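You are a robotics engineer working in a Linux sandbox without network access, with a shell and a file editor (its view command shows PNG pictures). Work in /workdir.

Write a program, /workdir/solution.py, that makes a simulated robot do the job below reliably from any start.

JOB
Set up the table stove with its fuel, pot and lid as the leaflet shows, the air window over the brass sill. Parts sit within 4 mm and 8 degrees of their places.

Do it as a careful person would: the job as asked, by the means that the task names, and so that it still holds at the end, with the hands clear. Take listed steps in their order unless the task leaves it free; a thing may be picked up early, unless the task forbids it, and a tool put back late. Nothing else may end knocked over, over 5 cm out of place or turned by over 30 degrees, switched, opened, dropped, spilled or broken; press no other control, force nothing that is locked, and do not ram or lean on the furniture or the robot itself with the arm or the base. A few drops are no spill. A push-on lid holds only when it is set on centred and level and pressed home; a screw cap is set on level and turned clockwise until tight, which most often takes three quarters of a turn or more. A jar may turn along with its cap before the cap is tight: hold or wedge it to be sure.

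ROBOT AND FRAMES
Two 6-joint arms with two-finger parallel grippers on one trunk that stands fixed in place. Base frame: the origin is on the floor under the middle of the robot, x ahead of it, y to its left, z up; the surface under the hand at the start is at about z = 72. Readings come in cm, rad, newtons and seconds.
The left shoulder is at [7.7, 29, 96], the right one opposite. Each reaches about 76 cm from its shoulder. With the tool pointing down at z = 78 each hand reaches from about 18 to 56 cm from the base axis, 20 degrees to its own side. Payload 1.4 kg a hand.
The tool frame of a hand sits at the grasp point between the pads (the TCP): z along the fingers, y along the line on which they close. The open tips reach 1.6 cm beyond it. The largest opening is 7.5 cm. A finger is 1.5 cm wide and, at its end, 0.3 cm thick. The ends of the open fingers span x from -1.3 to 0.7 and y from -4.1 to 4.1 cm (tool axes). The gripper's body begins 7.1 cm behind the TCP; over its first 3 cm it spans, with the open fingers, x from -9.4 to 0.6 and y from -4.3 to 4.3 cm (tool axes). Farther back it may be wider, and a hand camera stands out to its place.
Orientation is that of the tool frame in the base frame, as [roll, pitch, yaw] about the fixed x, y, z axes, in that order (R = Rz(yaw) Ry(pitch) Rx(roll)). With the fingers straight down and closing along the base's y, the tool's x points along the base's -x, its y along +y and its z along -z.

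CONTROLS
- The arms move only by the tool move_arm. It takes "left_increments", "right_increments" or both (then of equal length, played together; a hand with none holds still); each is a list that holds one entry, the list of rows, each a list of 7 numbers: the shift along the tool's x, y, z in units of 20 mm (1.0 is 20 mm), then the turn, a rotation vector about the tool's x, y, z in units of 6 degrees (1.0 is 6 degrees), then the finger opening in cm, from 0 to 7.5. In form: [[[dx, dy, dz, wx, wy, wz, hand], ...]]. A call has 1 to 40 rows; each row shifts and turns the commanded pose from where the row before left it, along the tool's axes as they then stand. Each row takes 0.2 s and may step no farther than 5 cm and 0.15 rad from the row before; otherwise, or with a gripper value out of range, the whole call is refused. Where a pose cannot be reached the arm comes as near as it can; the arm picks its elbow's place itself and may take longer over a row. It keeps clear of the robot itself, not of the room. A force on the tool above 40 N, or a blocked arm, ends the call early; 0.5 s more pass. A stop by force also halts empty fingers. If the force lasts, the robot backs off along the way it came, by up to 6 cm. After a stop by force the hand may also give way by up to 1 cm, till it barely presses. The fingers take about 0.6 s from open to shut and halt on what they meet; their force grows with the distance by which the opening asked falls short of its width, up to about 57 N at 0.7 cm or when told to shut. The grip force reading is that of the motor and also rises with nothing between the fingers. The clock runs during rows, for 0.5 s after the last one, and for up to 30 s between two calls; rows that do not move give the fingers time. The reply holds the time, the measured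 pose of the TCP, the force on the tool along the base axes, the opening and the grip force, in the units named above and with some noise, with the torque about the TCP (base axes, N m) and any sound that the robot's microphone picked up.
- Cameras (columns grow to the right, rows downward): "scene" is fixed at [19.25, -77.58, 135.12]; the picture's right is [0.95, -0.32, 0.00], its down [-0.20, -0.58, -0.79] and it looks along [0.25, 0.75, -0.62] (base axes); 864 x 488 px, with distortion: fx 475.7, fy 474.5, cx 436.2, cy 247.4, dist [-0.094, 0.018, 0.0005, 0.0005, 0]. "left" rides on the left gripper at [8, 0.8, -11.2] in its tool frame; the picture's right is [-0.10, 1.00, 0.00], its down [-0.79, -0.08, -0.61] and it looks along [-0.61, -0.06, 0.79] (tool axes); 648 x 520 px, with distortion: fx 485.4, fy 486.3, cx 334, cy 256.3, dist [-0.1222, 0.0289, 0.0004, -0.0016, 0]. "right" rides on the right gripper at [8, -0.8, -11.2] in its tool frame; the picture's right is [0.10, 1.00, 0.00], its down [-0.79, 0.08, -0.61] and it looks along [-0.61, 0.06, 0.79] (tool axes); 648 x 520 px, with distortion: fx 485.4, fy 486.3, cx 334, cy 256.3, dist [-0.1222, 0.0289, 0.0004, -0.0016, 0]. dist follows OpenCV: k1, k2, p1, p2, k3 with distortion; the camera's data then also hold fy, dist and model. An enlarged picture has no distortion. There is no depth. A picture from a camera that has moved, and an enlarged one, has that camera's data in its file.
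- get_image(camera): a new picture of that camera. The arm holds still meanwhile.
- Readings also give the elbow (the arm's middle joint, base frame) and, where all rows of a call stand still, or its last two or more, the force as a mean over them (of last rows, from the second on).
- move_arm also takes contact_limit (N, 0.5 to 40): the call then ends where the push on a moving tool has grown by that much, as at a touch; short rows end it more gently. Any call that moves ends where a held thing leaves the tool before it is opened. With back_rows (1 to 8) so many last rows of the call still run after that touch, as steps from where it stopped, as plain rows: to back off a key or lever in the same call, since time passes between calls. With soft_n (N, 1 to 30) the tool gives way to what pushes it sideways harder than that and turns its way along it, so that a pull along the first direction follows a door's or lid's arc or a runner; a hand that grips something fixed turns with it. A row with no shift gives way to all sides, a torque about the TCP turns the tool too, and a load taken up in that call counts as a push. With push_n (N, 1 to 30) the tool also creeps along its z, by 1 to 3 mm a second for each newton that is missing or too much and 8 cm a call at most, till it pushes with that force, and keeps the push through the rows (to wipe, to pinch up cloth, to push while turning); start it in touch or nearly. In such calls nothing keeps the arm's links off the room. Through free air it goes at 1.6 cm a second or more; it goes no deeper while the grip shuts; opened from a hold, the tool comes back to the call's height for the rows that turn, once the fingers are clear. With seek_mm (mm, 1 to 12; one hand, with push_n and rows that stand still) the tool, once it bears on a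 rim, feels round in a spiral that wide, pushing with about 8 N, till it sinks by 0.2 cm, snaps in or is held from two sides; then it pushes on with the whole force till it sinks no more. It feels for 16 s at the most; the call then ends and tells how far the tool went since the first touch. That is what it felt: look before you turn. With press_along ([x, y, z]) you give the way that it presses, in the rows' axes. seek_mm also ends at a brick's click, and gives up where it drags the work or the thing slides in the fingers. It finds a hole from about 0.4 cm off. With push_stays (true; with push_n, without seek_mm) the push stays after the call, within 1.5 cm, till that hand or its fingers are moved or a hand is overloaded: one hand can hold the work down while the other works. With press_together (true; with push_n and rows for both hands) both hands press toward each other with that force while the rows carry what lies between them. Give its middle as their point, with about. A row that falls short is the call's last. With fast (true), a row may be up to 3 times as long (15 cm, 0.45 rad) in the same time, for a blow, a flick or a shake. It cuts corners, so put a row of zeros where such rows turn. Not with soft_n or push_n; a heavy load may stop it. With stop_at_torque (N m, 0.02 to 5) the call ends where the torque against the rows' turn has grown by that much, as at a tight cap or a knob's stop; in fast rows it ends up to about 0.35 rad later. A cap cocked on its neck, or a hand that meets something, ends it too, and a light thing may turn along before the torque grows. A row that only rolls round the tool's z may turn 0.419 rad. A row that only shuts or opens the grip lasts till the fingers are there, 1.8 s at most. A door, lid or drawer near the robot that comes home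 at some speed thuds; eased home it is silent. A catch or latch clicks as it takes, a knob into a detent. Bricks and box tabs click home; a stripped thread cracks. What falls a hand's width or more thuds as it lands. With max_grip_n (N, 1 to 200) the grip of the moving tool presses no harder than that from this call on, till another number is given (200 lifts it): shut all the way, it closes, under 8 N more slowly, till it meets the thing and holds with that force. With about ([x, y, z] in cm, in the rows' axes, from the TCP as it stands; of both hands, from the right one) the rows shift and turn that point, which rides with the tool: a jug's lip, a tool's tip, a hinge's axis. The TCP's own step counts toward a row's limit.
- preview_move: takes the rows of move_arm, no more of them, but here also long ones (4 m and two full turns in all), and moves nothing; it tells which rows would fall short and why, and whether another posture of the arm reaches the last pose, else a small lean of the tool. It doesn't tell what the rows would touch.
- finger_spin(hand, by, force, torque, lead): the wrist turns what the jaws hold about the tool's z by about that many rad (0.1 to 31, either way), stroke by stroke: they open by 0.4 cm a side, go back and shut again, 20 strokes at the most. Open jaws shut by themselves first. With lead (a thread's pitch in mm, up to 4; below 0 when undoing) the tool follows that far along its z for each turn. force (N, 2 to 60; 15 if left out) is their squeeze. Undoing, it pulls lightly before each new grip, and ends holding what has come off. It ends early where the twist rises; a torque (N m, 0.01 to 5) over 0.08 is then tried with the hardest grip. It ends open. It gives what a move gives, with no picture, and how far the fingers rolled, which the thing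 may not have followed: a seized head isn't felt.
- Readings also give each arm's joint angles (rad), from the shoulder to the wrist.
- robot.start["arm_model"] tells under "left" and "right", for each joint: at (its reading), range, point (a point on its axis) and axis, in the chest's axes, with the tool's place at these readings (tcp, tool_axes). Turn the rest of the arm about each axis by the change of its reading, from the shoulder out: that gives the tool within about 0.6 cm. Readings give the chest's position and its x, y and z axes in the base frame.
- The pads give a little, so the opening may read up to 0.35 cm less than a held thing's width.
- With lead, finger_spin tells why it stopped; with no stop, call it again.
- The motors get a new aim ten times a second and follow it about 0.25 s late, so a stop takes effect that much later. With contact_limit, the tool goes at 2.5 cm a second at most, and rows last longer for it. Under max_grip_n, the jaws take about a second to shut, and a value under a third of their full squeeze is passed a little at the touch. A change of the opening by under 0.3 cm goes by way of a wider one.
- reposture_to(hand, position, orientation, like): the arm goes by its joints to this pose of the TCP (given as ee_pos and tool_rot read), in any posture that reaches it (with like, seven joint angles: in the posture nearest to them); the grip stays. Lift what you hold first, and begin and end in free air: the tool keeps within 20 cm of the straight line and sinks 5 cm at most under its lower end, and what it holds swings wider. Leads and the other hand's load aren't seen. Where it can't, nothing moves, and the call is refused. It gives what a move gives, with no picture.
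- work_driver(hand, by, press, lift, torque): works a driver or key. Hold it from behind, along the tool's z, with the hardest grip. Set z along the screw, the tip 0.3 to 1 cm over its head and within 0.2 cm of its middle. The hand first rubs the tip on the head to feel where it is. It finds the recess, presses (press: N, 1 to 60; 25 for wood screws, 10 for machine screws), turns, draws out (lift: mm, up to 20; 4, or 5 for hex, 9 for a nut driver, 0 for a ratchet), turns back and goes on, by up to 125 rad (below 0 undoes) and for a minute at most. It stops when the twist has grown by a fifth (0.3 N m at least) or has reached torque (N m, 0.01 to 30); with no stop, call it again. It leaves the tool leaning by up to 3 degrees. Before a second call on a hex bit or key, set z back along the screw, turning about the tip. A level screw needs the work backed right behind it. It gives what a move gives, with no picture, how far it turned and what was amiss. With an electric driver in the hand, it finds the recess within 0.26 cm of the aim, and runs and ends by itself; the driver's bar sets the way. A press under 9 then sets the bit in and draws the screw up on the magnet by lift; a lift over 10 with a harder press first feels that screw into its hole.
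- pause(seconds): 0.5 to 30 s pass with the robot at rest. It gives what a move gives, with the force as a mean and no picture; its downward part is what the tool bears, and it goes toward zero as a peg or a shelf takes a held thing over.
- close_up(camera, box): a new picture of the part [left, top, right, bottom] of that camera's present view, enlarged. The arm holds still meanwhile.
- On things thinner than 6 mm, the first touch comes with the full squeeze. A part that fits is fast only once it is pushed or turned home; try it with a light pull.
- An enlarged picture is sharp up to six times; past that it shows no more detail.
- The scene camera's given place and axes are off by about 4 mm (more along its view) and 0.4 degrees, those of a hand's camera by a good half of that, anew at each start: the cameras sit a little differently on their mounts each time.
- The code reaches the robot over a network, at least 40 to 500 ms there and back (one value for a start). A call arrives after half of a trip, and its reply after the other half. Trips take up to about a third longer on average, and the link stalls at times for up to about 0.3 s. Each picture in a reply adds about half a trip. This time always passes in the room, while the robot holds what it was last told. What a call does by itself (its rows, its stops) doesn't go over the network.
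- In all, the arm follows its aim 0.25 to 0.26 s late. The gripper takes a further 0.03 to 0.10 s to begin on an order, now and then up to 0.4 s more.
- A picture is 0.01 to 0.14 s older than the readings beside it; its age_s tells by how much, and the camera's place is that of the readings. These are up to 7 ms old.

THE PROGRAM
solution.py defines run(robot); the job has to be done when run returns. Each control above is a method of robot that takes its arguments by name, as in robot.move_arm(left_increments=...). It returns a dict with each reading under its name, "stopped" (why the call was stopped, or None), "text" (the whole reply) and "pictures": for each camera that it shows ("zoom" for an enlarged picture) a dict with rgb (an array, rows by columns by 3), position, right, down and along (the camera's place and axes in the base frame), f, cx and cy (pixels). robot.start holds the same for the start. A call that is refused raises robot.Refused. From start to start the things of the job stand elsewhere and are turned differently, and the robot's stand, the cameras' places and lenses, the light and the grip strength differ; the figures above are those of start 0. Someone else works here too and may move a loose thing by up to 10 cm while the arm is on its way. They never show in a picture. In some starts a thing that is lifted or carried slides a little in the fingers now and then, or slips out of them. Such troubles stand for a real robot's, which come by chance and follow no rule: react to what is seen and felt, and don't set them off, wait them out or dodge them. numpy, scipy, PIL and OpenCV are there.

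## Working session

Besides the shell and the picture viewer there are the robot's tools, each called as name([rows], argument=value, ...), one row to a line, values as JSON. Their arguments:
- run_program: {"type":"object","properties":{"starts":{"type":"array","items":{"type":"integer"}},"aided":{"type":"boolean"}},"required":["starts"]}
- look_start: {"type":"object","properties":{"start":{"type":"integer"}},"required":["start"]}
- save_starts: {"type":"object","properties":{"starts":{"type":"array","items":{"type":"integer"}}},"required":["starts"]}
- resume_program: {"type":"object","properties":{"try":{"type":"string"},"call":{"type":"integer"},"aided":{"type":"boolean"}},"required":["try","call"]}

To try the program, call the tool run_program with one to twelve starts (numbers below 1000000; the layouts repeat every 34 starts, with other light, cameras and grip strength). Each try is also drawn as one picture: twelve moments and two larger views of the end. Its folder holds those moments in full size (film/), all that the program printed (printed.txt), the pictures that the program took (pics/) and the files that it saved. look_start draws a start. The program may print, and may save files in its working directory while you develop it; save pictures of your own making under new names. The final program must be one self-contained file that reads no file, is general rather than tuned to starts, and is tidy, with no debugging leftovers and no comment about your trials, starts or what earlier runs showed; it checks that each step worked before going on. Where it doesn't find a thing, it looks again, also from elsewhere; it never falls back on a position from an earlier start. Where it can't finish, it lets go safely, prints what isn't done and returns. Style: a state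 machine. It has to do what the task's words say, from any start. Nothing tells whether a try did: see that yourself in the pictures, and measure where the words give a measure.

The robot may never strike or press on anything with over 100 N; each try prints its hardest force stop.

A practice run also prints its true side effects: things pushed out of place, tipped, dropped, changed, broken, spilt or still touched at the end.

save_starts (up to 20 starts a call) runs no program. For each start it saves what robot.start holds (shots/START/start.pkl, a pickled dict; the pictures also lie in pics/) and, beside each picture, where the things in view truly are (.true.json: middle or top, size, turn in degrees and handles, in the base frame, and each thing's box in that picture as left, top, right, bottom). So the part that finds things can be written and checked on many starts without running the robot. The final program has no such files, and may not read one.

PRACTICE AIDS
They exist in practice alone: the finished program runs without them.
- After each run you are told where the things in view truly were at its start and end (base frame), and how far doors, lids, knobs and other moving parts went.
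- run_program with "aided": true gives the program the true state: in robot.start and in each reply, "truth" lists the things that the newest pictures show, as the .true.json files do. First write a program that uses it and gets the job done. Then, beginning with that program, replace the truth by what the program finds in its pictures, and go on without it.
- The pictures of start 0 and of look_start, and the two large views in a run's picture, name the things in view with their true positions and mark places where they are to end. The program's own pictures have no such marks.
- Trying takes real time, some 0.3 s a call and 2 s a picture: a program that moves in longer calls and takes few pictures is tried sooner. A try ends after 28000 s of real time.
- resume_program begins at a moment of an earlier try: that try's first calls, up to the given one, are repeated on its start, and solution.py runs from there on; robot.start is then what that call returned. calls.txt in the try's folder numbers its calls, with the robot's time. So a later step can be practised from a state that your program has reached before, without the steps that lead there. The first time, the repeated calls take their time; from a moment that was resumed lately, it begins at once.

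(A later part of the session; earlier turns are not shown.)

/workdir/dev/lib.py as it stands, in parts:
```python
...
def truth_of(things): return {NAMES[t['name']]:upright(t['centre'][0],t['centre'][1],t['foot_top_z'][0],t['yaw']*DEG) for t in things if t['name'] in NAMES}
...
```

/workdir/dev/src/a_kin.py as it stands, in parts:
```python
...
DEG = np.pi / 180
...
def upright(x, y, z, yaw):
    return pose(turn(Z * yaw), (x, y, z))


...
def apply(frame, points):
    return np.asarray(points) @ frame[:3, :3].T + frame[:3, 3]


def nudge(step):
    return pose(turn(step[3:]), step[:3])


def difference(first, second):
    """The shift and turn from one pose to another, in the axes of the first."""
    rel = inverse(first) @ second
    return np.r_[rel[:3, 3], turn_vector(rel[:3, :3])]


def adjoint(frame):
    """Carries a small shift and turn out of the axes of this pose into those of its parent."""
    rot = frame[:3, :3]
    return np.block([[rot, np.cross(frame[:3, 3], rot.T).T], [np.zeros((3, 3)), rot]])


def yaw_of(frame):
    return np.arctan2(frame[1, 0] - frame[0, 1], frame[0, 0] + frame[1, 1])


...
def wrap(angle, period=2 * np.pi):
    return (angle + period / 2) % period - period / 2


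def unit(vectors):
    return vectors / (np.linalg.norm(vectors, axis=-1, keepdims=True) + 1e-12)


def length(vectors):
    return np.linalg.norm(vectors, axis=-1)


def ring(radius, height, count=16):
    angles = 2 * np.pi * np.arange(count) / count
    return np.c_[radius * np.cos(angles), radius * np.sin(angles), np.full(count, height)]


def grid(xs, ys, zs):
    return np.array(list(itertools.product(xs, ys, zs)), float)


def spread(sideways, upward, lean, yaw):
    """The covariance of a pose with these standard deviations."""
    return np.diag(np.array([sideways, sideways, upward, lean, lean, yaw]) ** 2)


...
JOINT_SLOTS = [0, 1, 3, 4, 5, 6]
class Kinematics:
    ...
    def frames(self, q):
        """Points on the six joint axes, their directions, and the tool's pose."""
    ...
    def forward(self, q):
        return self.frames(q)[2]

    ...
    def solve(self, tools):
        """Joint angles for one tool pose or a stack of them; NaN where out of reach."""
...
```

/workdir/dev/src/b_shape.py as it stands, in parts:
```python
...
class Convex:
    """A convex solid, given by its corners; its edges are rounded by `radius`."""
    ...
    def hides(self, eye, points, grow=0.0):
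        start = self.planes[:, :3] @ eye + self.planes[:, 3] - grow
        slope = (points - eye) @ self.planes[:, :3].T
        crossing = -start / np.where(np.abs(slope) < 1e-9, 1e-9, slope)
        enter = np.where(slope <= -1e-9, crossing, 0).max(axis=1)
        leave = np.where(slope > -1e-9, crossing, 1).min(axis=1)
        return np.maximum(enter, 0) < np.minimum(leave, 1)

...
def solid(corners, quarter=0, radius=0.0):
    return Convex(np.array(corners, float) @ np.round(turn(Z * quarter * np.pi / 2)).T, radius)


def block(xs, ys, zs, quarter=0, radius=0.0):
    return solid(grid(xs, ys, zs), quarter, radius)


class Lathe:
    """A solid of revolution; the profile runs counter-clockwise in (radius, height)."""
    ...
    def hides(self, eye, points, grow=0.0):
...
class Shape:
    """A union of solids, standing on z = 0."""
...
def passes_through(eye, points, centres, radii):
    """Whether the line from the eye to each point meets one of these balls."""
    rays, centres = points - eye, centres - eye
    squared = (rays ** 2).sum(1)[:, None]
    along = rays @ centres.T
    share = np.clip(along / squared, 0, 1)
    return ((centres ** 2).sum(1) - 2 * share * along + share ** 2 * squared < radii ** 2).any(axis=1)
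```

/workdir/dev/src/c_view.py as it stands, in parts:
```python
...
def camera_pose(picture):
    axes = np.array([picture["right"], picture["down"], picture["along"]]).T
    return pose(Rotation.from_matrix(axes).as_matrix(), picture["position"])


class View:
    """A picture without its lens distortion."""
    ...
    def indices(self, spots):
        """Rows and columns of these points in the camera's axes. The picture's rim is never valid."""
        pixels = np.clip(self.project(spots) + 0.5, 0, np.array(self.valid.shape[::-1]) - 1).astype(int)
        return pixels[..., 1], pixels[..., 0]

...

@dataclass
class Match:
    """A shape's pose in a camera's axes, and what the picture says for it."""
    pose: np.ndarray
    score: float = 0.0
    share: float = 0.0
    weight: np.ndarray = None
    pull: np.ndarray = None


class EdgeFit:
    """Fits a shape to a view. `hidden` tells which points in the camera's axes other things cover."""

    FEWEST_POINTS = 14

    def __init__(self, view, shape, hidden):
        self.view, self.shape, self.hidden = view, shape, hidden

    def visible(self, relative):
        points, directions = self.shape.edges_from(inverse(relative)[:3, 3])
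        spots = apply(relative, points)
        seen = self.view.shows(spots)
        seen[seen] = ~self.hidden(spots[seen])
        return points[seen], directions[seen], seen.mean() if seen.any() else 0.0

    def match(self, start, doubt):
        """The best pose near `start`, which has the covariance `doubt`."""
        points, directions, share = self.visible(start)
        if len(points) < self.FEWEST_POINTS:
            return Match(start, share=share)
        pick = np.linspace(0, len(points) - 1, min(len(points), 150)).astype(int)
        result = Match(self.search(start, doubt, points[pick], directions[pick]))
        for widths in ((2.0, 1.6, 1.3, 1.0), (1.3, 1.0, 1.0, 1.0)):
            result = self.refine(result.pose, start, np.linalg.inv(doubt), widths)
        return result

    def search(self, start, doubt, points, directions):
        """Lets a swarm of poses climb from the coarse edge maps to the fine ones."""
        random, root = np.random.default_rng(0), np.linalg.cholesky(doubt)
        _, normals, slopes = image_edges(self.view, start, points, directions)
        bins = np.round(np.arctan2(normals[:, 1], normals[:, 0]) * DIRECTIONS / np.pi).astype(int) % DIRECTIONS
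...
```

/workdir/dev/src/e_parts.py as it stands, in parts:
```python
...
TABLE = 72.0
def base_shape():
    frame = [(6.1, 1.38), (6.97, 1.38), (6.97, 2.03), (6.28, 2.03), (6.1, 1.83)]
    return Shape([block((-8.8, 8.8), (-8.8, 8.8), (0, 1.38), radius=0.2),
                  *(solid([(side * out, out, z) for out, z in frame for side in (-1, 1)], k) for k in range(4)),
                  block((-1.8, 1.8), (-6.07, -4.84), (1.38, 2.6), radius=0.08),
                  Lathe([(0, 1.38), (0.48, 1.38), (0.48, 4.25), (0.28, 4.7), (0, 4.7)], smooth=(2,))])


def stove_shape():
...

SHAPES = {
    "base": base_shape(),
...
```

```bash
cd /workdir; python3 - <<'E'
s=open('dev/src/e_parts.py').read()
i=s.index('SHAPES = {')
s=s[:i]+'''@dataclass
class Looks:
    """How to tell a thing in a picture. Colours are brightness, blueness and greenness against the table's."""
    colour: tuple
    tolerance: tuple
    patch: np.ndarray           # points that show this colour, however the thing is turned
    surround: np.ndarray        # points that do not
    yaws: tuple = (0,)          # turns to try, in degrees
    mark: np.ndarray = None     # points that tell the front from the other three sides


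@dataclass
class Hold:
    """How to grip a part."""
    spots: list                 # where the pads meet it: (x, y, heading of the tool, bank of the jaws)
    tip: float                  # height of the finger tips
    width: float
    force: float
    mass: float = 0.0


@dataclass
class Seat:
    """Where a part belongs on its support: the heights of its foot, and the turns at which it fits."""
    support: str
    rest: float
    entry: float                # from here down, the support guides it
    yaws: tuple
    guide: float                # radius of the edge that has to go in


@dataclass
class Part:
    shape: Shape
    looks: Looks
    hold: Hold = None
    seat: Seat = None


ANY_YAW, QUARTERS = tuple(range(0, 360, 15)), (0, 90, 180, 270)


def across(headings):
    return [(0, 0, heading * DEG, 0) for heading in headings]


def by_wall(radius, bearings, flare=0.0):
    return [(radius * np.cos(bearing * DEG), radius * np.sin(bearing * DEG), (bearing + side * 90) * DEG, side * flare)
            for bearing in bearings for side in (-1, 1)]


def rings(*circles):
    return np.vstack([ring(radius, height) for radius, height in circles])


def leaflet_face(ups, sideways):
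    return np.array([(15 * up, y, 26.5 * up) for up in ups for y in sideways])


PARTS = {
    "base": Part(
        base_shape(),
        Looks((-0.28, 0.7, -0.07), (0.25, 0.16, 0.06), rings((3.5, 1.4), (7.9, 1.4)), ring(13, 0), (0, 30, 60),
              grid((-1.2, -0.4, 0.4, 1.2), (-5.7, -5.2), (2.6,)))),
    "pan": Part(
        Shape([Lathe([(0.55, 0), (4.4, 0), (4.4, 0.78), (4.15, 0.78), (4.15, 0.27), (1.3, 0.27), (1.3, 1.8),
                      (0.55, 1.8)])]),
        Looks((0.3, 0.45, -0.09), (0.35, 0.17, 0.045), rings((2.6, 0.4), (3.8, 0.5)), ring(5.5, 0.3)),
        Hold(across(ANY_YAW), 0.65, 2.6, 30), Seat("base", 1.38, 4.7, ANY_YAW, 0.55)),
    "cup": Part(
        Shape([Lathe([(0, 0), (1.6, 0), (1.6, 1.76), (2.45, 1.76), (2.45, 3.1), (2.24, 3.1), (2.04, 2.9),
                      (2.04, 2.0), (0, 2.0)])]),
        Looks((-0.15, -0.27, 0.08), (0.45, 0.22, 0.06), rings((1, 2.6), (2, 2.8)), ring(4, 2)),
        Hold(across(ANY_YAW), 1.4, 4.9, 30), Seat("pan", 1.8, 3.32, ANY_YAW, 0.55)),
    "tablet": Part(
        Shape([Lathe([(0, 0), (1.9, 0), (1.9, 1.3), (1.88, 2.3), (1.78, 2.4), (0, 2.4)], smooth=(3,))]),
        Looks((0.2, 1.05, 0), (0.3, 0.2, 0.08), rings((0.7, 2.3), (1.5, 2.2)), ring(3.2, 2)),
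        Hold(across(ANY_YAW), 1.25, 3.8, 20), Seat("cup", 2.0, 3.1, ANY_YAW, 1.9)),
    "stove": Part(
        stove_shape(),
        Looks((0.05, 0.45, 0), (0.35, 0.18, 0.04), rings((5.5, 7.8), (5.5, 4)), ring(10.5, 4), (0, 30, 60),
              grid((-1.3, -0.4, 0.4, 1.3), (-5.9, -4.9), (0.5, 1.2, 1.9))),
        Hold(by_wall(5.4, QUARTERS), 5.3, 1.2, 200), Seat("base", 1.38, 2.6, (0,), 6.0)),
    "trivet": Part(
        Shape([Lathe([(2.24, 0), (2.88, 0), (2.88, 1.6), (2.43, 1.6), (2.24, 1.4)]),
               *(block((2.6, 6.3), (-0.36, 0.36), (0, 1.6), k, 0.1) for k in range(4))]),
        Looks((-0.62, 0.58, -0.07), (0.27, 0.17, 0.06), ring(2.55, 1.1, 32), rings((0.5, 0.8), (5, 0.8)), (0, 30, 60)),
        Hold(across((45, 135, 225, 315)), 0.4, 5.76, 40), Seat("stove", 7.4, 8.2, QUARTERS, 5.4)),
    "pot": Part(
        Shape([Lathe([(0, 0), (2.1, 0), (2.1, 0.5), (3.8, 0.5), (5.78, 1.27), (6.6, 2.68), (6.8, 5.7), (6.4, 5.7),
                      (6.25, 2.8), (5.5, 1.57), (3.8, 0.9), (0, 0.9)], smooth=(3, 4, 5, 8, 9, 10))]),
        Looks((-0.68, 0.68, -0.06), (0.3, 0.17, 0.06), rings((3, 4), (6, 4.5)), ring(8.5, 3.5)),
        Hold(by_wall(6.53, ANY_YAW, 3.5 * DEG), 3.4, 0.4, 200), Seat("trivet", 1.1, 1.6, ANY_YAW, 2.1)),
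    "lid": Part(
        Shape([Lathe([(0, 0), (6.2, 0), (6.2, 0.78), (7.1, 0.78), (7.1, 1.6), (0, 1.6)]),
               block((-5.5, 5.5), (-0.7, 0.7), (1.6, 3.8), radius=0.08)]),
        Looks((-0.22, 0.27, -0.09), (0.22, 0.13, 0.04), rings((3, 1.6), (6.3, 1.5)), ring(8.5, 1),
              (0, 30, 60, 90, 120, 150)),
        Hold([(x, 0, heading, 0) for x in (0, -1.5, 1.5, -3, 3) for heading in (0, np.pi)], 2.0, 1.4, 200),
        Seat("pot", 4.92, 5.7, (0, 180), 6.2)),
    "leaflet": Part(
        Shape([solid([(x + thick, y, z) for x, z in ((0, 0), (15, 26.5)) for thick in (0, 0.3) for y in (-21, 21)])]),
        Looks((0.3, 0.65, 0), (0.3, 0.16, 0.06), leaflet_face((0.06, 0.25, 0.5, 0.9), (-19, -12, -4, 4, 12, 19)),
              np.vstack([leaflet_face((0.1, 0.3, 0.5), (-24, 24)), grid((-2.5,), range(-18, 19, 6), (0,))]),
              (-20, 0, 20))),
}
ORDER = [name for name, part in PARTS.items() if part.seat]
'''
open('dev/src/e_parts.py','w').write(s)
E
cat > dev/src/d_arm.py <<'E'


# --------------------------------------------------------------------------------------
# The robot's body, as solids for what it hides and as balls for what it may touch
# --------------------------------------------------------------------------------------

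OPEN = 7.5
FINGER = np.array([(1.6, 0.45, -0.8, 0.27), (-1.45, 0.7, -2.95, 0.6), (-5.2, 0.7, -5.4, 2.17),
                   (-6.4, 0.7, -7.0, 2.7)])  # cross-sections: z, near x, far x, thickness
PALM = Shape([block((-9.4, 1.0), (-6, 6), (-10, -6.4))])
SHOULDERS = Shape([block((-8, 15.5), (-44, 44), (83, 89))])


def finger_solids(width, sections=FINGER):
    return [Convex([(x, side * (width / 2 + y), z) for z, near, far, thickness in pair
                    for x in (near, far) for y in (0, thickness)])
            for side in (-1, 1) for pair in zip(sections, sections[1:])]


def finger_outline(width):
    """The fingers with only those edges that stand out against the background."""
    shape = Shape(finger_solids(width, FINGER[:3]))
    shape.rows = shape.rows[shape.points[:, 2] > FINGER[2, 0] + 0.2] * np.r_[np.ones(10), 0]
    shape.points = shape.rows[:, :3]
    return shape


def hand_balls(width):
    """Rows of centre and radius, in the tool's axes."""
    balls = []
    for z in (1.4, 0.6, -0.4, -1.5, -2.8, -4.2, -5.8):
        near, far, thickness = (np.interp(-z, -FINGER[:, 0], column) for column in FINGER.T[1:])
        balls += [(x, side * (width + thickness) / 2, z, thickness / 2)
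                  for x in np.linspace(far + thickness / 2, near - thickness / 2, 4) for side in (-1, 1)]
    balls += [(x, y, -8.3, 2) for x in (-8, -4.4, -0.8) for y in (-4, -1.3, 1.3, 4)]
    balls += [(-4.4, 0, z, 3.6) for z in (-12, -15)] + [(x, 0, -12.5, 1.3) for x in (0.5, 3, 5.5)]
    return np.array(balls + [(8.5, 0, -11.9, 2.7)])


def moved(frame, balls):
    return np.c_[apply(frame, balls[:, :3]), balls[:, 3]]


def link_balls(kin, q):
    points = kin.frames(q)[0]
    centres = np.vstack([np.linspace(points[i], points[i + 1], count) for i, count in ((1, 7), (2, 7), (3, 3))])
    return np.c_[centres, np.full(len(centres), 5.0)]


# --------------------------------------------------------------------------------------
# One arm: moves in joint space, with the friction and the load's sag led ahead
# --------------------------------------------------------------------------------------

STIFFNESS = np.array([80.0, 80.0, 80.0, 10.0, 10.0, 10.0])
DEAD_BAND = np.array([0.008, 0.026, 0.02, 0.021, 0.018, 0.016])
WIND_UP = np.array([0.45, 0.05, 0.05, 0.045, 0.13, 0.09])


class Interrupted(Exception):
    """A move ended before its last row."""


class Arm:
    """Its angles `q` are those of the joint readings, which differ from the true ones by a few degrees."""

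    def __init__(self, robot, side):
        self.robot, self.side = robot, side
        self.kin = Kinematics(robot.start["arm_model"][side], robot.start["chest position"])
        self.band, self.tuned = DEAD_BAND.copy(), False
        self.opening, self.weight, self.weight_at = OPEN, 0.0, np.zeros(3)
        self.command = self.motor_angles(robot.start)
        self.read(robot.start)

    def motor_angles(self, reply):
        """The joint readings, sharpened by the finer reading of the TCP."""
        q = np.array(reply[self.side + "_joint angles"])[JOINT_SLOTS]
        tool, lever = self.kin.forward(q), self.kin.jacobian(q)[:3]
        gain = lever.T @ np.linalg.inv(lever @ lever.T + np.eye(3) * (0.012 / 0.0006) ** 2)
        return q + gain @ (reply[self.side + "_ee_pos"] - tool[:3, 3])

    def read(self, reply):
        self.motors = self.motor_angles(reply)
        self.q = self.motors - WIND_UP * np.clip(self.command - self.motors, -1.5 * DEAD_BAND, 1.5 * DEAD_BAND)
        self.width = reply[self.side + "_width"]

    def rest(self, q, push=0.0):
        """The command under which the joints at q bear no friction, and press down with `push` newtons."""
        jacobian, lever = self.kin.jacobian(q), self.kin.forward(q)[:3, :3] @ self.weight_at
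        return q + (self.weight - push) * np.r_[Z, np.cross(lever, Z)] @ jacobian / 100 / STIFFNESS

    def send(self, commands, **options):
        rows, aim = [], self.kin.forward(self.command)
        for command in commands:
            goal = self.kin.forward(command)
            step = difference(aim, goal)
            for left in range(int(max(length(step[:3]) / 4.5, length(step[3:]) / 0.14)) + 1, 0, -1):
                step = difference(aim, goal) / left
                aim = aim @ nudge(step)
                rows.append([*(step[:3] / 2), *(step[3:] / (6 * DEG)), self.opening])
        for first in range(0, len(rows), 40):
            reply = self.robot.move_arm(**{self.side + "_increments": [rows[first:first + 40]]}, **options)
            self.command = self.motor_angles(reply) if reply["stopped"] else commands[-1]
            self.read(reply)
            if reply["stopped"]:
                self.tuned = False
                raise Interrupted(reply["stopped"])

    def follow(self, path, relax=True):
        """Runs the joints through `path`, one entry a row, each led by its dead band."""
        at, way, commands = self.q, np.zeros(6), []
        for q in path:
            moves = np.abs(q - at) > 0.0005
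            new_way = np.where(moves, np.sign(q - at), way)
            if not commands:
                commands.append(self.rest(at) + 0.9 * new_way * self.band)
            at, way = np.where(moves, q, at), new_way
            commands.append(self.rest(at) + way * self.band)
        self.send(commands + commands[-1:] * 2 + [self.rest(at)] * relax)

    def travel(self, path, speed):
        """Follows a path at `speed` cm a row, easing in and out."""
        path = np.vstack([self.q, path])
        points = np.array([self.kin.forward(q)[:3, 3] for q in path])
        rows = np.maximum(length(np.diff(points, axis=0)) / speed, np.abs(np.diff(path, axis=0)).max(1) * 30 / speed)
        marks = np.r_[0, np.cumsum(rows + 1e-6)]
        times = np.linspace(0, 1, int(1.3 * marks[-1]) + 4)[1:]
        times = marks[-1] * (times - 0.8 * np.sin(2 * np.pi * times) / (2 * np.pi))
        self.follow(np.array([np.interp(times, marks, column) for column in path.T]).T)

    def relax(self):
        self.send([self.rest(self.q)])

    def grip(self, opening, force=200):
        self.opening = float(np.clip(opening, 0, OPEN))
        self.send([self.command] * 4, max_grip_n=force)

    def tune(self):
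        """Rocks the joints in free air, to learn their dead bands and where the motors really aim."""
        centre, swing = self.rest(self.q), 2.0 * DEAD_BAND
        self.send([centre + swing * share for share in (-0.5, -1, -1, 0, 0.4, 0.6, 0.8, 1, 1, 1)])
        high = self.motors
        self.send([centre - swing * share for share in (0, 0.4, 0.6, 0.8, 1, 1, 1)])
        self.band = np.clip(swing - (high - self.motors) / 2, 0.6 * DEAD_BAND, 1.5 * DEAD_BAND)
        self.command = self.rest((high + self.motors) / 2) - swing
        self.tuned = True
        self.relax()
E
cat > dev/src/f_belief.py <<'E'


# --------------------------------------------------------------------------------------
# What is known of the poses of the parts, the cameras and the arms: one Kalman filter
# --------------------------------------------------------------------------------------

JOINT_ERROR = np.array([1.2, 1.0, 1.5, 2.5, 2.0, 1.5]) * DEG     # the same in every posture
JOINT_DRIFT = np.array([0.25, 0.25, 0.3, 0.4, 0.35, 0.35]) * DEG  # changes with the posture
MODEL_ERROR = 0.025

ANYWHERE = spread(10, 0.02, 0.002, 0.5)
IN_HAND = spread(0.25, 0.2, 0.04, 0.04)
SET_DOWN = spread(0.2, 0.15, 0.025, 0.04)
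PUSHED = spread(0.5, 0.001, 0.0001, 0.07)


@dataclass
class Estimate:
    """A pose, and how it changes with the filter's unknowns."""
    pose: np.ndarray
    slope: np.ndarray

    def __matmul__(self, other):
        return Estimate(self.pose @ other.pose, adjoint(inverse(other.pose)) @ self.slope + other.slope)

    def inverse(self):
        return Estimate(inverse(self.pose), -adjoint(self.pose) @ self.slope)


class Belief:
    """A tree of poses. A thing's parent is the room (None), a hand ("left", "right") or a part."""

    def __init__(self, arms, pictures):
        self.arms, self.links, self.parents = arms, {}, {}
        self.errors = {(side, kind): np.zeros(6) for side in arms for kind in ("fixed", "drift")}
        self.anchors = {side: arm.q for side, arm in arms.items()}
        names = [*self.errors, *(camera + " camera" for camera in pictures), *PARTS]
        self.slots = {name: slice(6 * i, 6 * i + 6) for i, name in enumerate(names)}
        self.cov = np.zeros((6 * len(names), 6 * len(names)))
        self.attach("scene camera", None, camera_pose(pictures["scene"]), spread(0.45, 0.7, 0.008, 0.008))
        for side, arm in arms.items():
            mount = inverse(arm.kin.forward(arm.motors)) @ camera_pose(pictures[side])
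            self.attach(side + " camera", side, mount, spread(0.25, 0.3, 0.005, 0.005))
            self.loosen((side, "fixed"), np.diag(JOINT_ERROR ** 2))
            self.loosen((side, "drift"), np.diag(JOINT_DRIFT ** 2))
        self.told = dict(self.links)

    def attach(self, name, parent, link, doubt):
        self.parents[name], self.links[name] = parent, link
        self.transform(name, np.zeros((6, 6)))
        self.loosen(name, doubt)

    def hand_over(self, name, parent, doubt):
        """Gives a part another parent without moving it."""
        self.attach(name, parent, inverse(self.pose(parent)) @ self.pose(name), doubt)

    def loosen(self, name, doubt):
        self.cov[self.slots[name], self.slots[name]] += doubt

    def transform(self, name, matrix):
        self.cov[self.slots[name]] = matrix @ self.cov[self.slots[name]]
        self.cov[:, self.slots[name]] = self.cov[:, self.slots[name]] @ matrix.T

    def turn_about_z(self, name, angle):
        self.links[name] = self.links[name] @ upright(0, 0, 0, angle)
        self.transform(name, adjoint(upright(0, 0, 0, -angle)))

    def memory(self, side, q):
        return np.exp(-length(q - self.anchors[side]) / 1.2)

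    def offset(self, side, q):
        """True joint angles less their readings."""
        return self.errors[side, "fixed"] + self.errors[side, "drift"] * self.memory(side, q)[..., None]

    def true_angles(self, side):
        return self.arms[side].q + self.offset(side, self.arms[side].q)

    def readings(self, side, q):
        """The readings at which the joints truly stand at q."""
        return q - self.offset(side, q - self.offset(side, q))

    def catch_up(self):
        """Forgets as much of the arms' drift as their moves have outdated."""
        for side, arm in self.arms.items():
            kept = 0.98 * self.memory(side, arm.q)
            self.errors[side, "drift"] *= kept
            self.transform((side, "drift"), kept * np.eye(6))
            self.loosen((side, "drift"), (1 - kept ** 2) * np.diag(JOINT_DRIFT ** 2))
            self.anchors[side] = arm.q

    def estimate(self, name):
        slope = np.zeros((6, len(self.cov)))
        if name is None:
            return Estimate(np.eye(4), slope)
        if name in self.arms:
            kin, q = self.arms[name].kin, self.true_angles(name)
            tool = kin.forward(q)
            for kind in ("fixed", "drift"):
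                slope[:, self.slots[name, kind]] = np.kron(np.eye(2), tool[:3, :3].T) @ kin.jacobian(q)
            return Estimate(tool, slope)
        slope[:, self.slots[name]] = np.eye(6)
        return self.estimate(self.parents[name]) @ Estimate(self.links[name], slope)

    def pose(self, name):
        return self.estimate(name).pose

    def doubt(self, estimate):
        return estimate.slope @ self.cov @ estimate.slope.T

    def viewpoint(self, camera, view):
        """The camera's estimate for one picture, which may be an enlarged part of its view."""
        name, told = camera + " camera", self.told[camera + " camera"]
        if camera in self.arms:
            told = self.arms[camera].kin.forward(self.arms[camera].motors) @ told
        return self.estimate(name) @ Estimate(inverse(told) @ view.told, np.zeros((6, len(self.cov))))

    def seen_from(self, camera, view, name):
        return self.viewpoint(camera, view).inverse() @ self.estimate(name)

    def update(self, camera, view, name, match, extent):
        """Takes in a match, allowing for a shape that is a little larger, smaller or askew."""
        eye = inverse(match.pose)[:3, 3]
        error = spread(1, 1, 2 / extent, 1 / extent)
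        error[:3, :3] += np.outer(eye, eye) / extent ** 2
        damping = np.linalg.inv(np.eye(6) + match.weight @ error * MODEL_ERROR ** 2)
        weight, done = damping @ match.weight, np.zeros(len(self.cov))
        for _ in range(3):
            seen = self.seen_from(camera, view, name)
            gain = self.cov @ seen.slope.T @ np.linalg.inv(np.eye(6) + weight @ self.doubt(seen))
            step = gain @ (damping @ match.pull + weight @ (difference(seen.pose, match.pose) + seen.slope @ done))
            for key in self.errors:
                self.errors[key] += (step - done)[self.slots[key]]
            for key in self.links:
                self.links[key] = self.links[key] @ nudge((step - done)[self.slots[key]])
            done = step
        self.cov -= gain @ weight @ seen.slope @ self.cov
        self.cov = (self.cov + self.cov.T) / 2

    def things(self):
        return {name: self.pose(name) for name in PARTS if name in self.links}

    def held_by(self, side):
        return next((name for name in PARTS if self.parents.get(name) == side), None)

    def body(self, side):
        """The balls of an arm and its hand, as they stand."""
        arm, q = self.arms[side], self.true_angles(side)
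        return np.vstack([link_balls(arm.kin, q), moved(arm.kin.forward(q), hand_balls(arm.width))])
E
cat > dev/src/g_eyes.py <<'E'


# --------------------------------------------------------------------------------------
# Looking: follow the known parts from picture to picture, and find the missing ones
# --------------------------------------------------------------------------------------

FAIR_SCORE, GOOD_SCORE = 0.25, 0.34
COLOUR_AXES = np.array([[1 / 3, 1 / 3, 1 / 3], [-1, 0, 1], [-0.5, 1, -0.5]], np.float32).T
WOOD, WOOD_TOLERANCE = (0, 0.03, -0.01), (0.3, 0.1, 0.035)
TABLE_XS, TABLE_YS = np.arange(12, 78, 0.7), np.arange(-64, 58, 0.7)


def bell(colours, middle, tolerance):
    return np.exp(-0.5 * (((colours - np.float32(middle)) / np.float32(tolerance)) ** 2).sum(-1))


class Blockers:
    """All that may stand between a camera and a part."""

    def __init__(self, belief, camera):
        self.solids = [(name, PARTS[name].shape, frame, 0.15) for name, frame in belief.things().items()]
        self.solids.append((None, SHOULDERS, np.eye(4), 0.5))
        for side, arm in belief.arms.items():
            grow = 0.15 if side == camera else 0.3
            for shape in (PALM, *finger_solids(arm.width)):
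                self.solids.append((side, shape, belief.pose(side), grow))
        balls = np.vstack([belief.body(side) for side in belief.arms if side != camera])
        self.balls = balls[balls[:, 3] > 1.25]

    def hide(self, eye, points, but=()):
        hidden = passes_through(eye, points, self.balls[:, :3], self.balls[:, 3] + 0.5)
        for name, shape, frame, grow in self.solids:
            if name not in but:
                hidden |= shape.hides(apply(inverse(frame), eye), apply(inverse(frame), points), grow)
        return hidden


class Shot:
    """One picture, with what was believed when it was taken."""

    def __init__(self, belief, camera, picture):
        self.belief, self.camera, self.view = belief, camera, View(picture)

    def frame(self):
        return self.belief.viewpoint(self.camera, self.view).pose

    def seen(self, name):
        return self.belief.seen_from(self.camera, self.view, name)

    def fit(self, name):
        frame, blockers = self.frame(), Blockers(self.belief, self.camera)
        return EdgeFit(self.view, PARTS[name].shape,
                       lambda spots: blockers.hide(frame[:3, 3], apply(frame, spots), but=[name]))

    def accept(self, name, match):
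        self.belief.update(self.camera, self.view, name, match, PARTS[name].shape.extent)

    @cached_property
    def clear(self):
        """Where the robot itself does not cover the table."""
        rows, columns = self.view.valid.shape
        pixels = grid(np.arange(3, columns, 6), np.arange(3, rows, 6), [0])[:, :2]
        frame, rays = self.frame(), np.c_[(pixels - self.view.centre) / self.view.f, np.ones(len(pixels))]
        hidden = Blockers(self.belief, self.camera).hide(frame[:3, 3], apply(frame, 200 * rays), but=PARTS)
        hidden = cv2.dilate(hidden.reshape(-1, len(range(3, rows, 6))).T.astype(np.uint8), np.ones((3, 3)))
        return self.view.valid & (cv2.resize(hidden, (columns, rows), interpolation=cv2.INTER_NEAREST) == 0)

    @cached_property
    def colours(self):
        """The picture's colours against that of the table top."""
        at = self.view.indices(apply(inverse(self.frame()), grid(range(22, 62), range(-40, 34), [TABLE])))
        tones = self.view.tone[at][self.clear[at]]
        tones = tones[(tones[:, 0] > tones[:, 1]) & (tones[:, 0] > tones[:, 2] + 0.25)]
        return (self.view.tone - (np.median(tones, axis=0) if len(tones) > 20 else (5.15, 5.05, 4.7))) @ COLOUR_AXES

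    def likeness(self, looks):
        own = bell(self.colours, looks.colour, looks.tolerance)
        return own / (own + bell(self.colours, WOOD, WOOD_TOLERANCE) + 0.05)

    def candidates(self, name, known):
        """The few places on the table where the colours are most like this thing's."""
        looks, likeness = PARTS[name].looks, self.likeness(PARTS[name].looks)
        places, into_camera = grid(TABLE_XS, TABLE_YS, [TABLE]), inverse(self.frame())
        means = []
        for points in (looks.patch, looks.surround):
            at = self.view.indices(apply(into_camera, places)[:, None] + points @ into_camera[:3, :3].T)
            count = self.clear[at].sum(1)
            means.append((likeness[at] * self.clear[at]).sum(1) / np.maximum(count, 0.6 * len(points)))
        response = means[0] - 0.7 * means[1]
        for other in known:
            middles = apply(inverse(self.belief.pose(other)), places + looks.patch.mean(axis=0) * [1, 1, 0])
            response[length(middles[:, :2]) < 0.8 * length(PARTS[other].looks.patch[:, :2]).min() + 1.5] = 0
        table = cv2.GaussianBlur(response.reshape(len(TABLE_XS), -1), (0, 0), 0.8)
        peaks = np.flatnonzero((table >= cv2.dilate(table, np.ones((9, 9)))) & (table > 0.25))
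        return places[peaks[np.argsort(-table.ravel()[peaks])[:3]]]

    def discover(self, name, known):
        """The best match for a thing that may stand anywhere on the table, and its pose there."""
        part, fit, best = PARTS[name], self.fit(name), (Match(None), None)
        eye = self.belief.viewpoint(self.camera, self.view)
        for place, yaw in itertools.product(self.candidates(name, known), part.looks.yaws):
            guess = upright(*place, yaw * DEG)
            seen = eye.inverse() @ Estimate(guess, 0 * eye.slope)
            sight = unit(inverse(seen.pose)[:3, 3])
            firmness = np.linalg.inv(self.belief.doubt(seen) + spread(10, 0.05, 0.003, 0.18))
            firmness[:3, :3] += (np.eye(3) - np.outer(sight, sight)) / (0.4 + 0.07 * part.shape.radius) ** 2
            match = fit.match(seen.pose, np.linalg.inv(firmness))
            if match.share > 0.5 and match.score > best[0].score:
                best = match, upright(*place, yaw_of(eye.pose @ match.pose))
        return best

    def front_votes(self, name):
        """For each of a thing's four sides, how much this picture speaks for its being the front."""
        part, relative, votes = PARTS[name], self.seen(name).pose, np.zeros(4)
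        blue = self.colours[..., 1]
        for quarter in range(4):
            points = apply(upright(0, 0, 0, quarter * np.pi / 2), part.looks.mark)
            at = self.view.indices(apply(relative, points))
            seen = self.clear[at] & ~self.fit(name).hidden(apply(relative, points))
            if name == "stove":  # the table shows through the window
                eye = inverse(relative)[:3, 3]
                seen &= ~part.shape.hides(eye, points + 0.35 * unit(eye - points))
                marked = blue[at] < 0.2
            else:  # brass on slate
                marked = (blue[at] < 0.4) | (self.colours[at][:, 0] > 0.2)
            votes[quarter] = (2 * marked[seen] - 1).sum() / max(seen.sum(), 6)
        return votes


class Eyes:
    def __init__(self, robot, belief):
        self.robot, self.belief = robot, belief
        self.missing = set(PARTS)
        self.votes = {name: np.zeros(4) for name, part in PARTS.items() if part.looks.mark is not None}

    def knows(self, name):
        """Whether the thing is where it was last seen and, if it has a front, which side that is."""
        votes = self.votes.get(name, np.array([1, 0, 0, 0]))
        return name not in self.missing and votes[0] >= max(0.5, votes[1:].max() + 1)

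    def calibrate(self, side, picture):
        """Learns from the fingers how the hand's camera sits on its mount."""
        shot = Shot(self.belief, side, picture)
        seen, fingers = shot.seen(side), finger_outline(self.belief.arms[side].width)
        fit = EdgeFit(shot.view, fingers, lambda spots: np.zeros(len(spots), bool))
        match = fit.match(seen.pose, self.belief.doubt(seen))
        if match.score > GOOD_SCORE:
            self.belief.update(side, shot.view, side, match, fingers.extent)

    def picture(self, camera, points=None):
        """A new picture, enlarged to these points if they fill little of the view."""
        lens = self.robot.start["pictures"][camera]
        size, middle = np.array(lens["rgb"].shape[1::-1]), np.array([lens["cx"], lens["cy"]])
        if points is not None:
            spots = apply(inverse(self.belief.pose(camera + " camera")), points)
            pixels = np.clip(spots[:, :2] / np.maximum(spots[:, 2:], 1) * lens["f"] + middle, 0, size)
            half = size * max(1 / 12, ((np.ptp(pixels, axis=0) / 2 + 15) / size).max())
            if half[0] < 0.42 * size[0]:
                centre = np.clip((pixels.min(axis=0) + pixels.max(axis=0)) / 2, half, size - half)
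                box = [int(edge) for edge in (*(centre - half), *(centre + half))]
                return self.robot.close_up(camera=camera, box=box)["pictures"]["zoom"]
        return self.robot.get_image(camera=camera)["pictures"][camera]

    def look(self, camera, focus=(), zoom=False):
        """Takes a picture and returns the things recognised in it; those in `focus` may have shifted."""
        things = self.belief.things()
        points = np.vstack([apply(things[name], PARTS[name].shape.points) for name in focus]) if zoom else None
        return self.study(camera, self.picture(camera, points), focus)

    def study(self, camera, picture, focus=()):
        self.belief.catch_up()
        shot = Shot(self.belief, camera, picture)
        names = sorted(self.belief.things(), key=lambda name: (name == "leaflet", -PARTS[name].shape.extent))
        seen = {name for name in names if self.track(shot, name, name in focus)}
        seen |= self.find_missing(shot)
        for name in seen & set(self.votes):
            if self.belief.parents[name] is None and not self.knows(name):
                self.votes[name] += shot.front_votes(name)
                quarter = self.votes[name].argmax()
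                self.votes[name] = np.roll(self.votes[name], -quarter)
                self.belief.turn_about_z(name, quarter * np.pi / 2)
        return seen

    def track(self, shot, name, restless):
        parent = self.belief.parents[name]
        jolt = PUSHED if parent is None else IN_HAND * 2 if parent in self.belief.arms else SET_DOWN
        seen, fit = shot.seen(name), shot.fit(name)
        doubt = self.belief.doubt(seen) + spread(0.03, 0.03, 0.004, 0.005)
        match = fit.match(seen.pose, doubt)
        if match.share < 0.2:
            return False
        if restless or match.score < GOOD_SCORE:
            wider = fit.match(seen.pose, doubt + jolt)
            miss = difference(seen.pose, wider.pose)
            if wider.score > max(GOOD_SCORE, match.score - 0.02) and miss @ np.linalg.solve(doubt, miss) > 25:
                self.belief.loosen(name, jolt)
                match = wider
        if match.score < FAIR_SCORE:
            if match.share > 0.6 and parent is None:
                self.missing.add(name)
            return False
        self.belief.loosen(name, jolt / 400)
        shot.accept(name, match)
        self.missing.discard(name)
        return True

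    def find_missing(self, shot):
        found = set()
        while self.missing:
            known = set(self.belief.things()) - self.missing - {"leaflet"}
            finds = {name: shot.discover(name, known) for name in self.missing}
            name = max(finds, key=lambda key: finds[key][0].score)
            match, place = finds[name]
            if match.score < GOOD_SCORE:
                break
            self.belief.attach(name, None, place, ANYWHERE)
            shot.accept(name, match)
            self.missing.discard(name)
            found.add(name)
            if name in self.votes:
                self.votes[name][:] = 0
        return found
E
cat > dev/t_scene.py <<'E'
exec(open('/workdir/dev/lib.py').read())
class Fake:
    def __init__(s,st): s.start=st
def err(n,T,U):
    per={'base':360,'stove':360,'trivet':90,'lid':180,'leaflet':360}.get(n)
    if n=='leaflet': U=U@upright(0,-9.65,0,np.pi/2)
    return length(T[:2,3]-U[:2,3]),(wrap(yaw_of(T)-yaw_of(U),per*DEG)/DEG if per else 0)
for s in map(int,sys.argv[1:]):
    st,th=shot(s); tr=truth_of(th.values()); R=Fake(st); arms={k:Arm(R,k) for k in('left','right')}
    B=Belief(arms,st['pictures']); E=Eyes(R,B); t0=time.time(); out=[]
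    for k in arms: E.calibrate(k,st['pictures'][k])
    for c in ('scene','left','right'): out.append(''.join(sorted(n[:2] for n in E.study(c,st['pictures'][c]))))
    print(s,'%.0fs'%(time.time()-t0),out,'missing',sorted(E.missing),' '.join('%s %.1f/%.0f%s'%(n[:2],*err(n,T,tr[n]),'' if E.knows(n) else '?') for n,T in B.things().items() if n in tr),flush=True)
E
export OMP_NUM_THREADS=1 OPENBLAS_NUM_THREADS=1; (python3 dev/t_scene.py 0 1 2 3 4 > /tmp/a.txt 2>&1 & python3 dev/t_scene.py 5 6 7 8 9 > /tmp/b.txt 2>&1; wait); cat /tmp/a.txt /tmp/b.txt
```

```text
0 20s ['baculelipaposttatr', 'bacupaposttatr', 'baculipapotr'] missing [] ba 0.4/-0 pa 0.3/0 cu 0.2/0 ta 0.2/0 st 0.2/-0? tr 0.4/0 po 0.4/0 li 0.4/0
1 18s ['baculelipaposttatr', 'bacupaposttatr', 'balipaposttr'] missing [] ba 0.3/1 pa 0.1/0 cu 0.1/0 ta 0.2/0 st 0.2/0 tr 0.1/-0 po 0.2/0 li 0.2/0
2 18s ['balelipapota', 'balest', 'balepapost'] missing ['cup', 'trivet'] ba 0.6/0 pa 0.5/0 ta 25.3/0 st 0.5/0 po 0.6/0 li 0.6/-0 le 0.8/1
3 21s ['baculepatatr', 'baculest', 'bacupost'] missing ['lid'] ba 0.7/1 pa 0.4/0 cu 0.7/0 ta 0.6/0 st 0.6/1? tr 0.6/0 po 1.0/0 le 1.0/0
4 17s ['balelipapostta', 'bacupasttr', 'balipaposttr'] missing [] ba 0.4/1 pa 0.8/0 cu 0.8/0 ta 0.9/0 st 0.7/0? tr 0.5/1 po 0.3/0 li 0.4/-0
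5 20s ['baculepasttatr', 'bacupast', 'balisttr'] missing ['pot'] ba 0.7/1 pa 1.0/0 cu 1.1/0 ta 34.5/0 st 1.0/1? tr 0.8/1 li 0.4/1 le 0.8/0
6 20s ['baculelipaposttatr', 'bast', 'balipaposttr'] missing [] ba 0.5/-1 pa 0.5/0 cu 0.6/0 ta 0.6/0 st 0.6/-0 tr 0.4/0 po 0.4/0 li 0.3/-0 le 0.9/0
7 19s ['baculelipapostta', 'bacupast', 'balipaposttr'] missing [] ba 0.4/-0 pa 0.4/0 cu 0.7/0 ta 0.4/0 st 0.5/-0 tr 0.4/-0 po 0.5/0 li 0.5/1
8 18s ['baculelipaposttr', 'bapastta', 'bapotr'] missing [] ba 0.6/-0 pa 0.6/0 cu 0.7/0 ta 0.5/0 st 0.6/0 tr 0.7/-1 po 0.9/0 li 22.0/19
9 15s ['baculeliposttatr', 'bacupaposttr', 'balipotatr'] missing [] ba 0.7/0 pa 0.9/0 cu 0.9/0 ta 61.6/0 st 0.7/1? tr 0.8/0 po 0.7/0 li 0.7/-0
```

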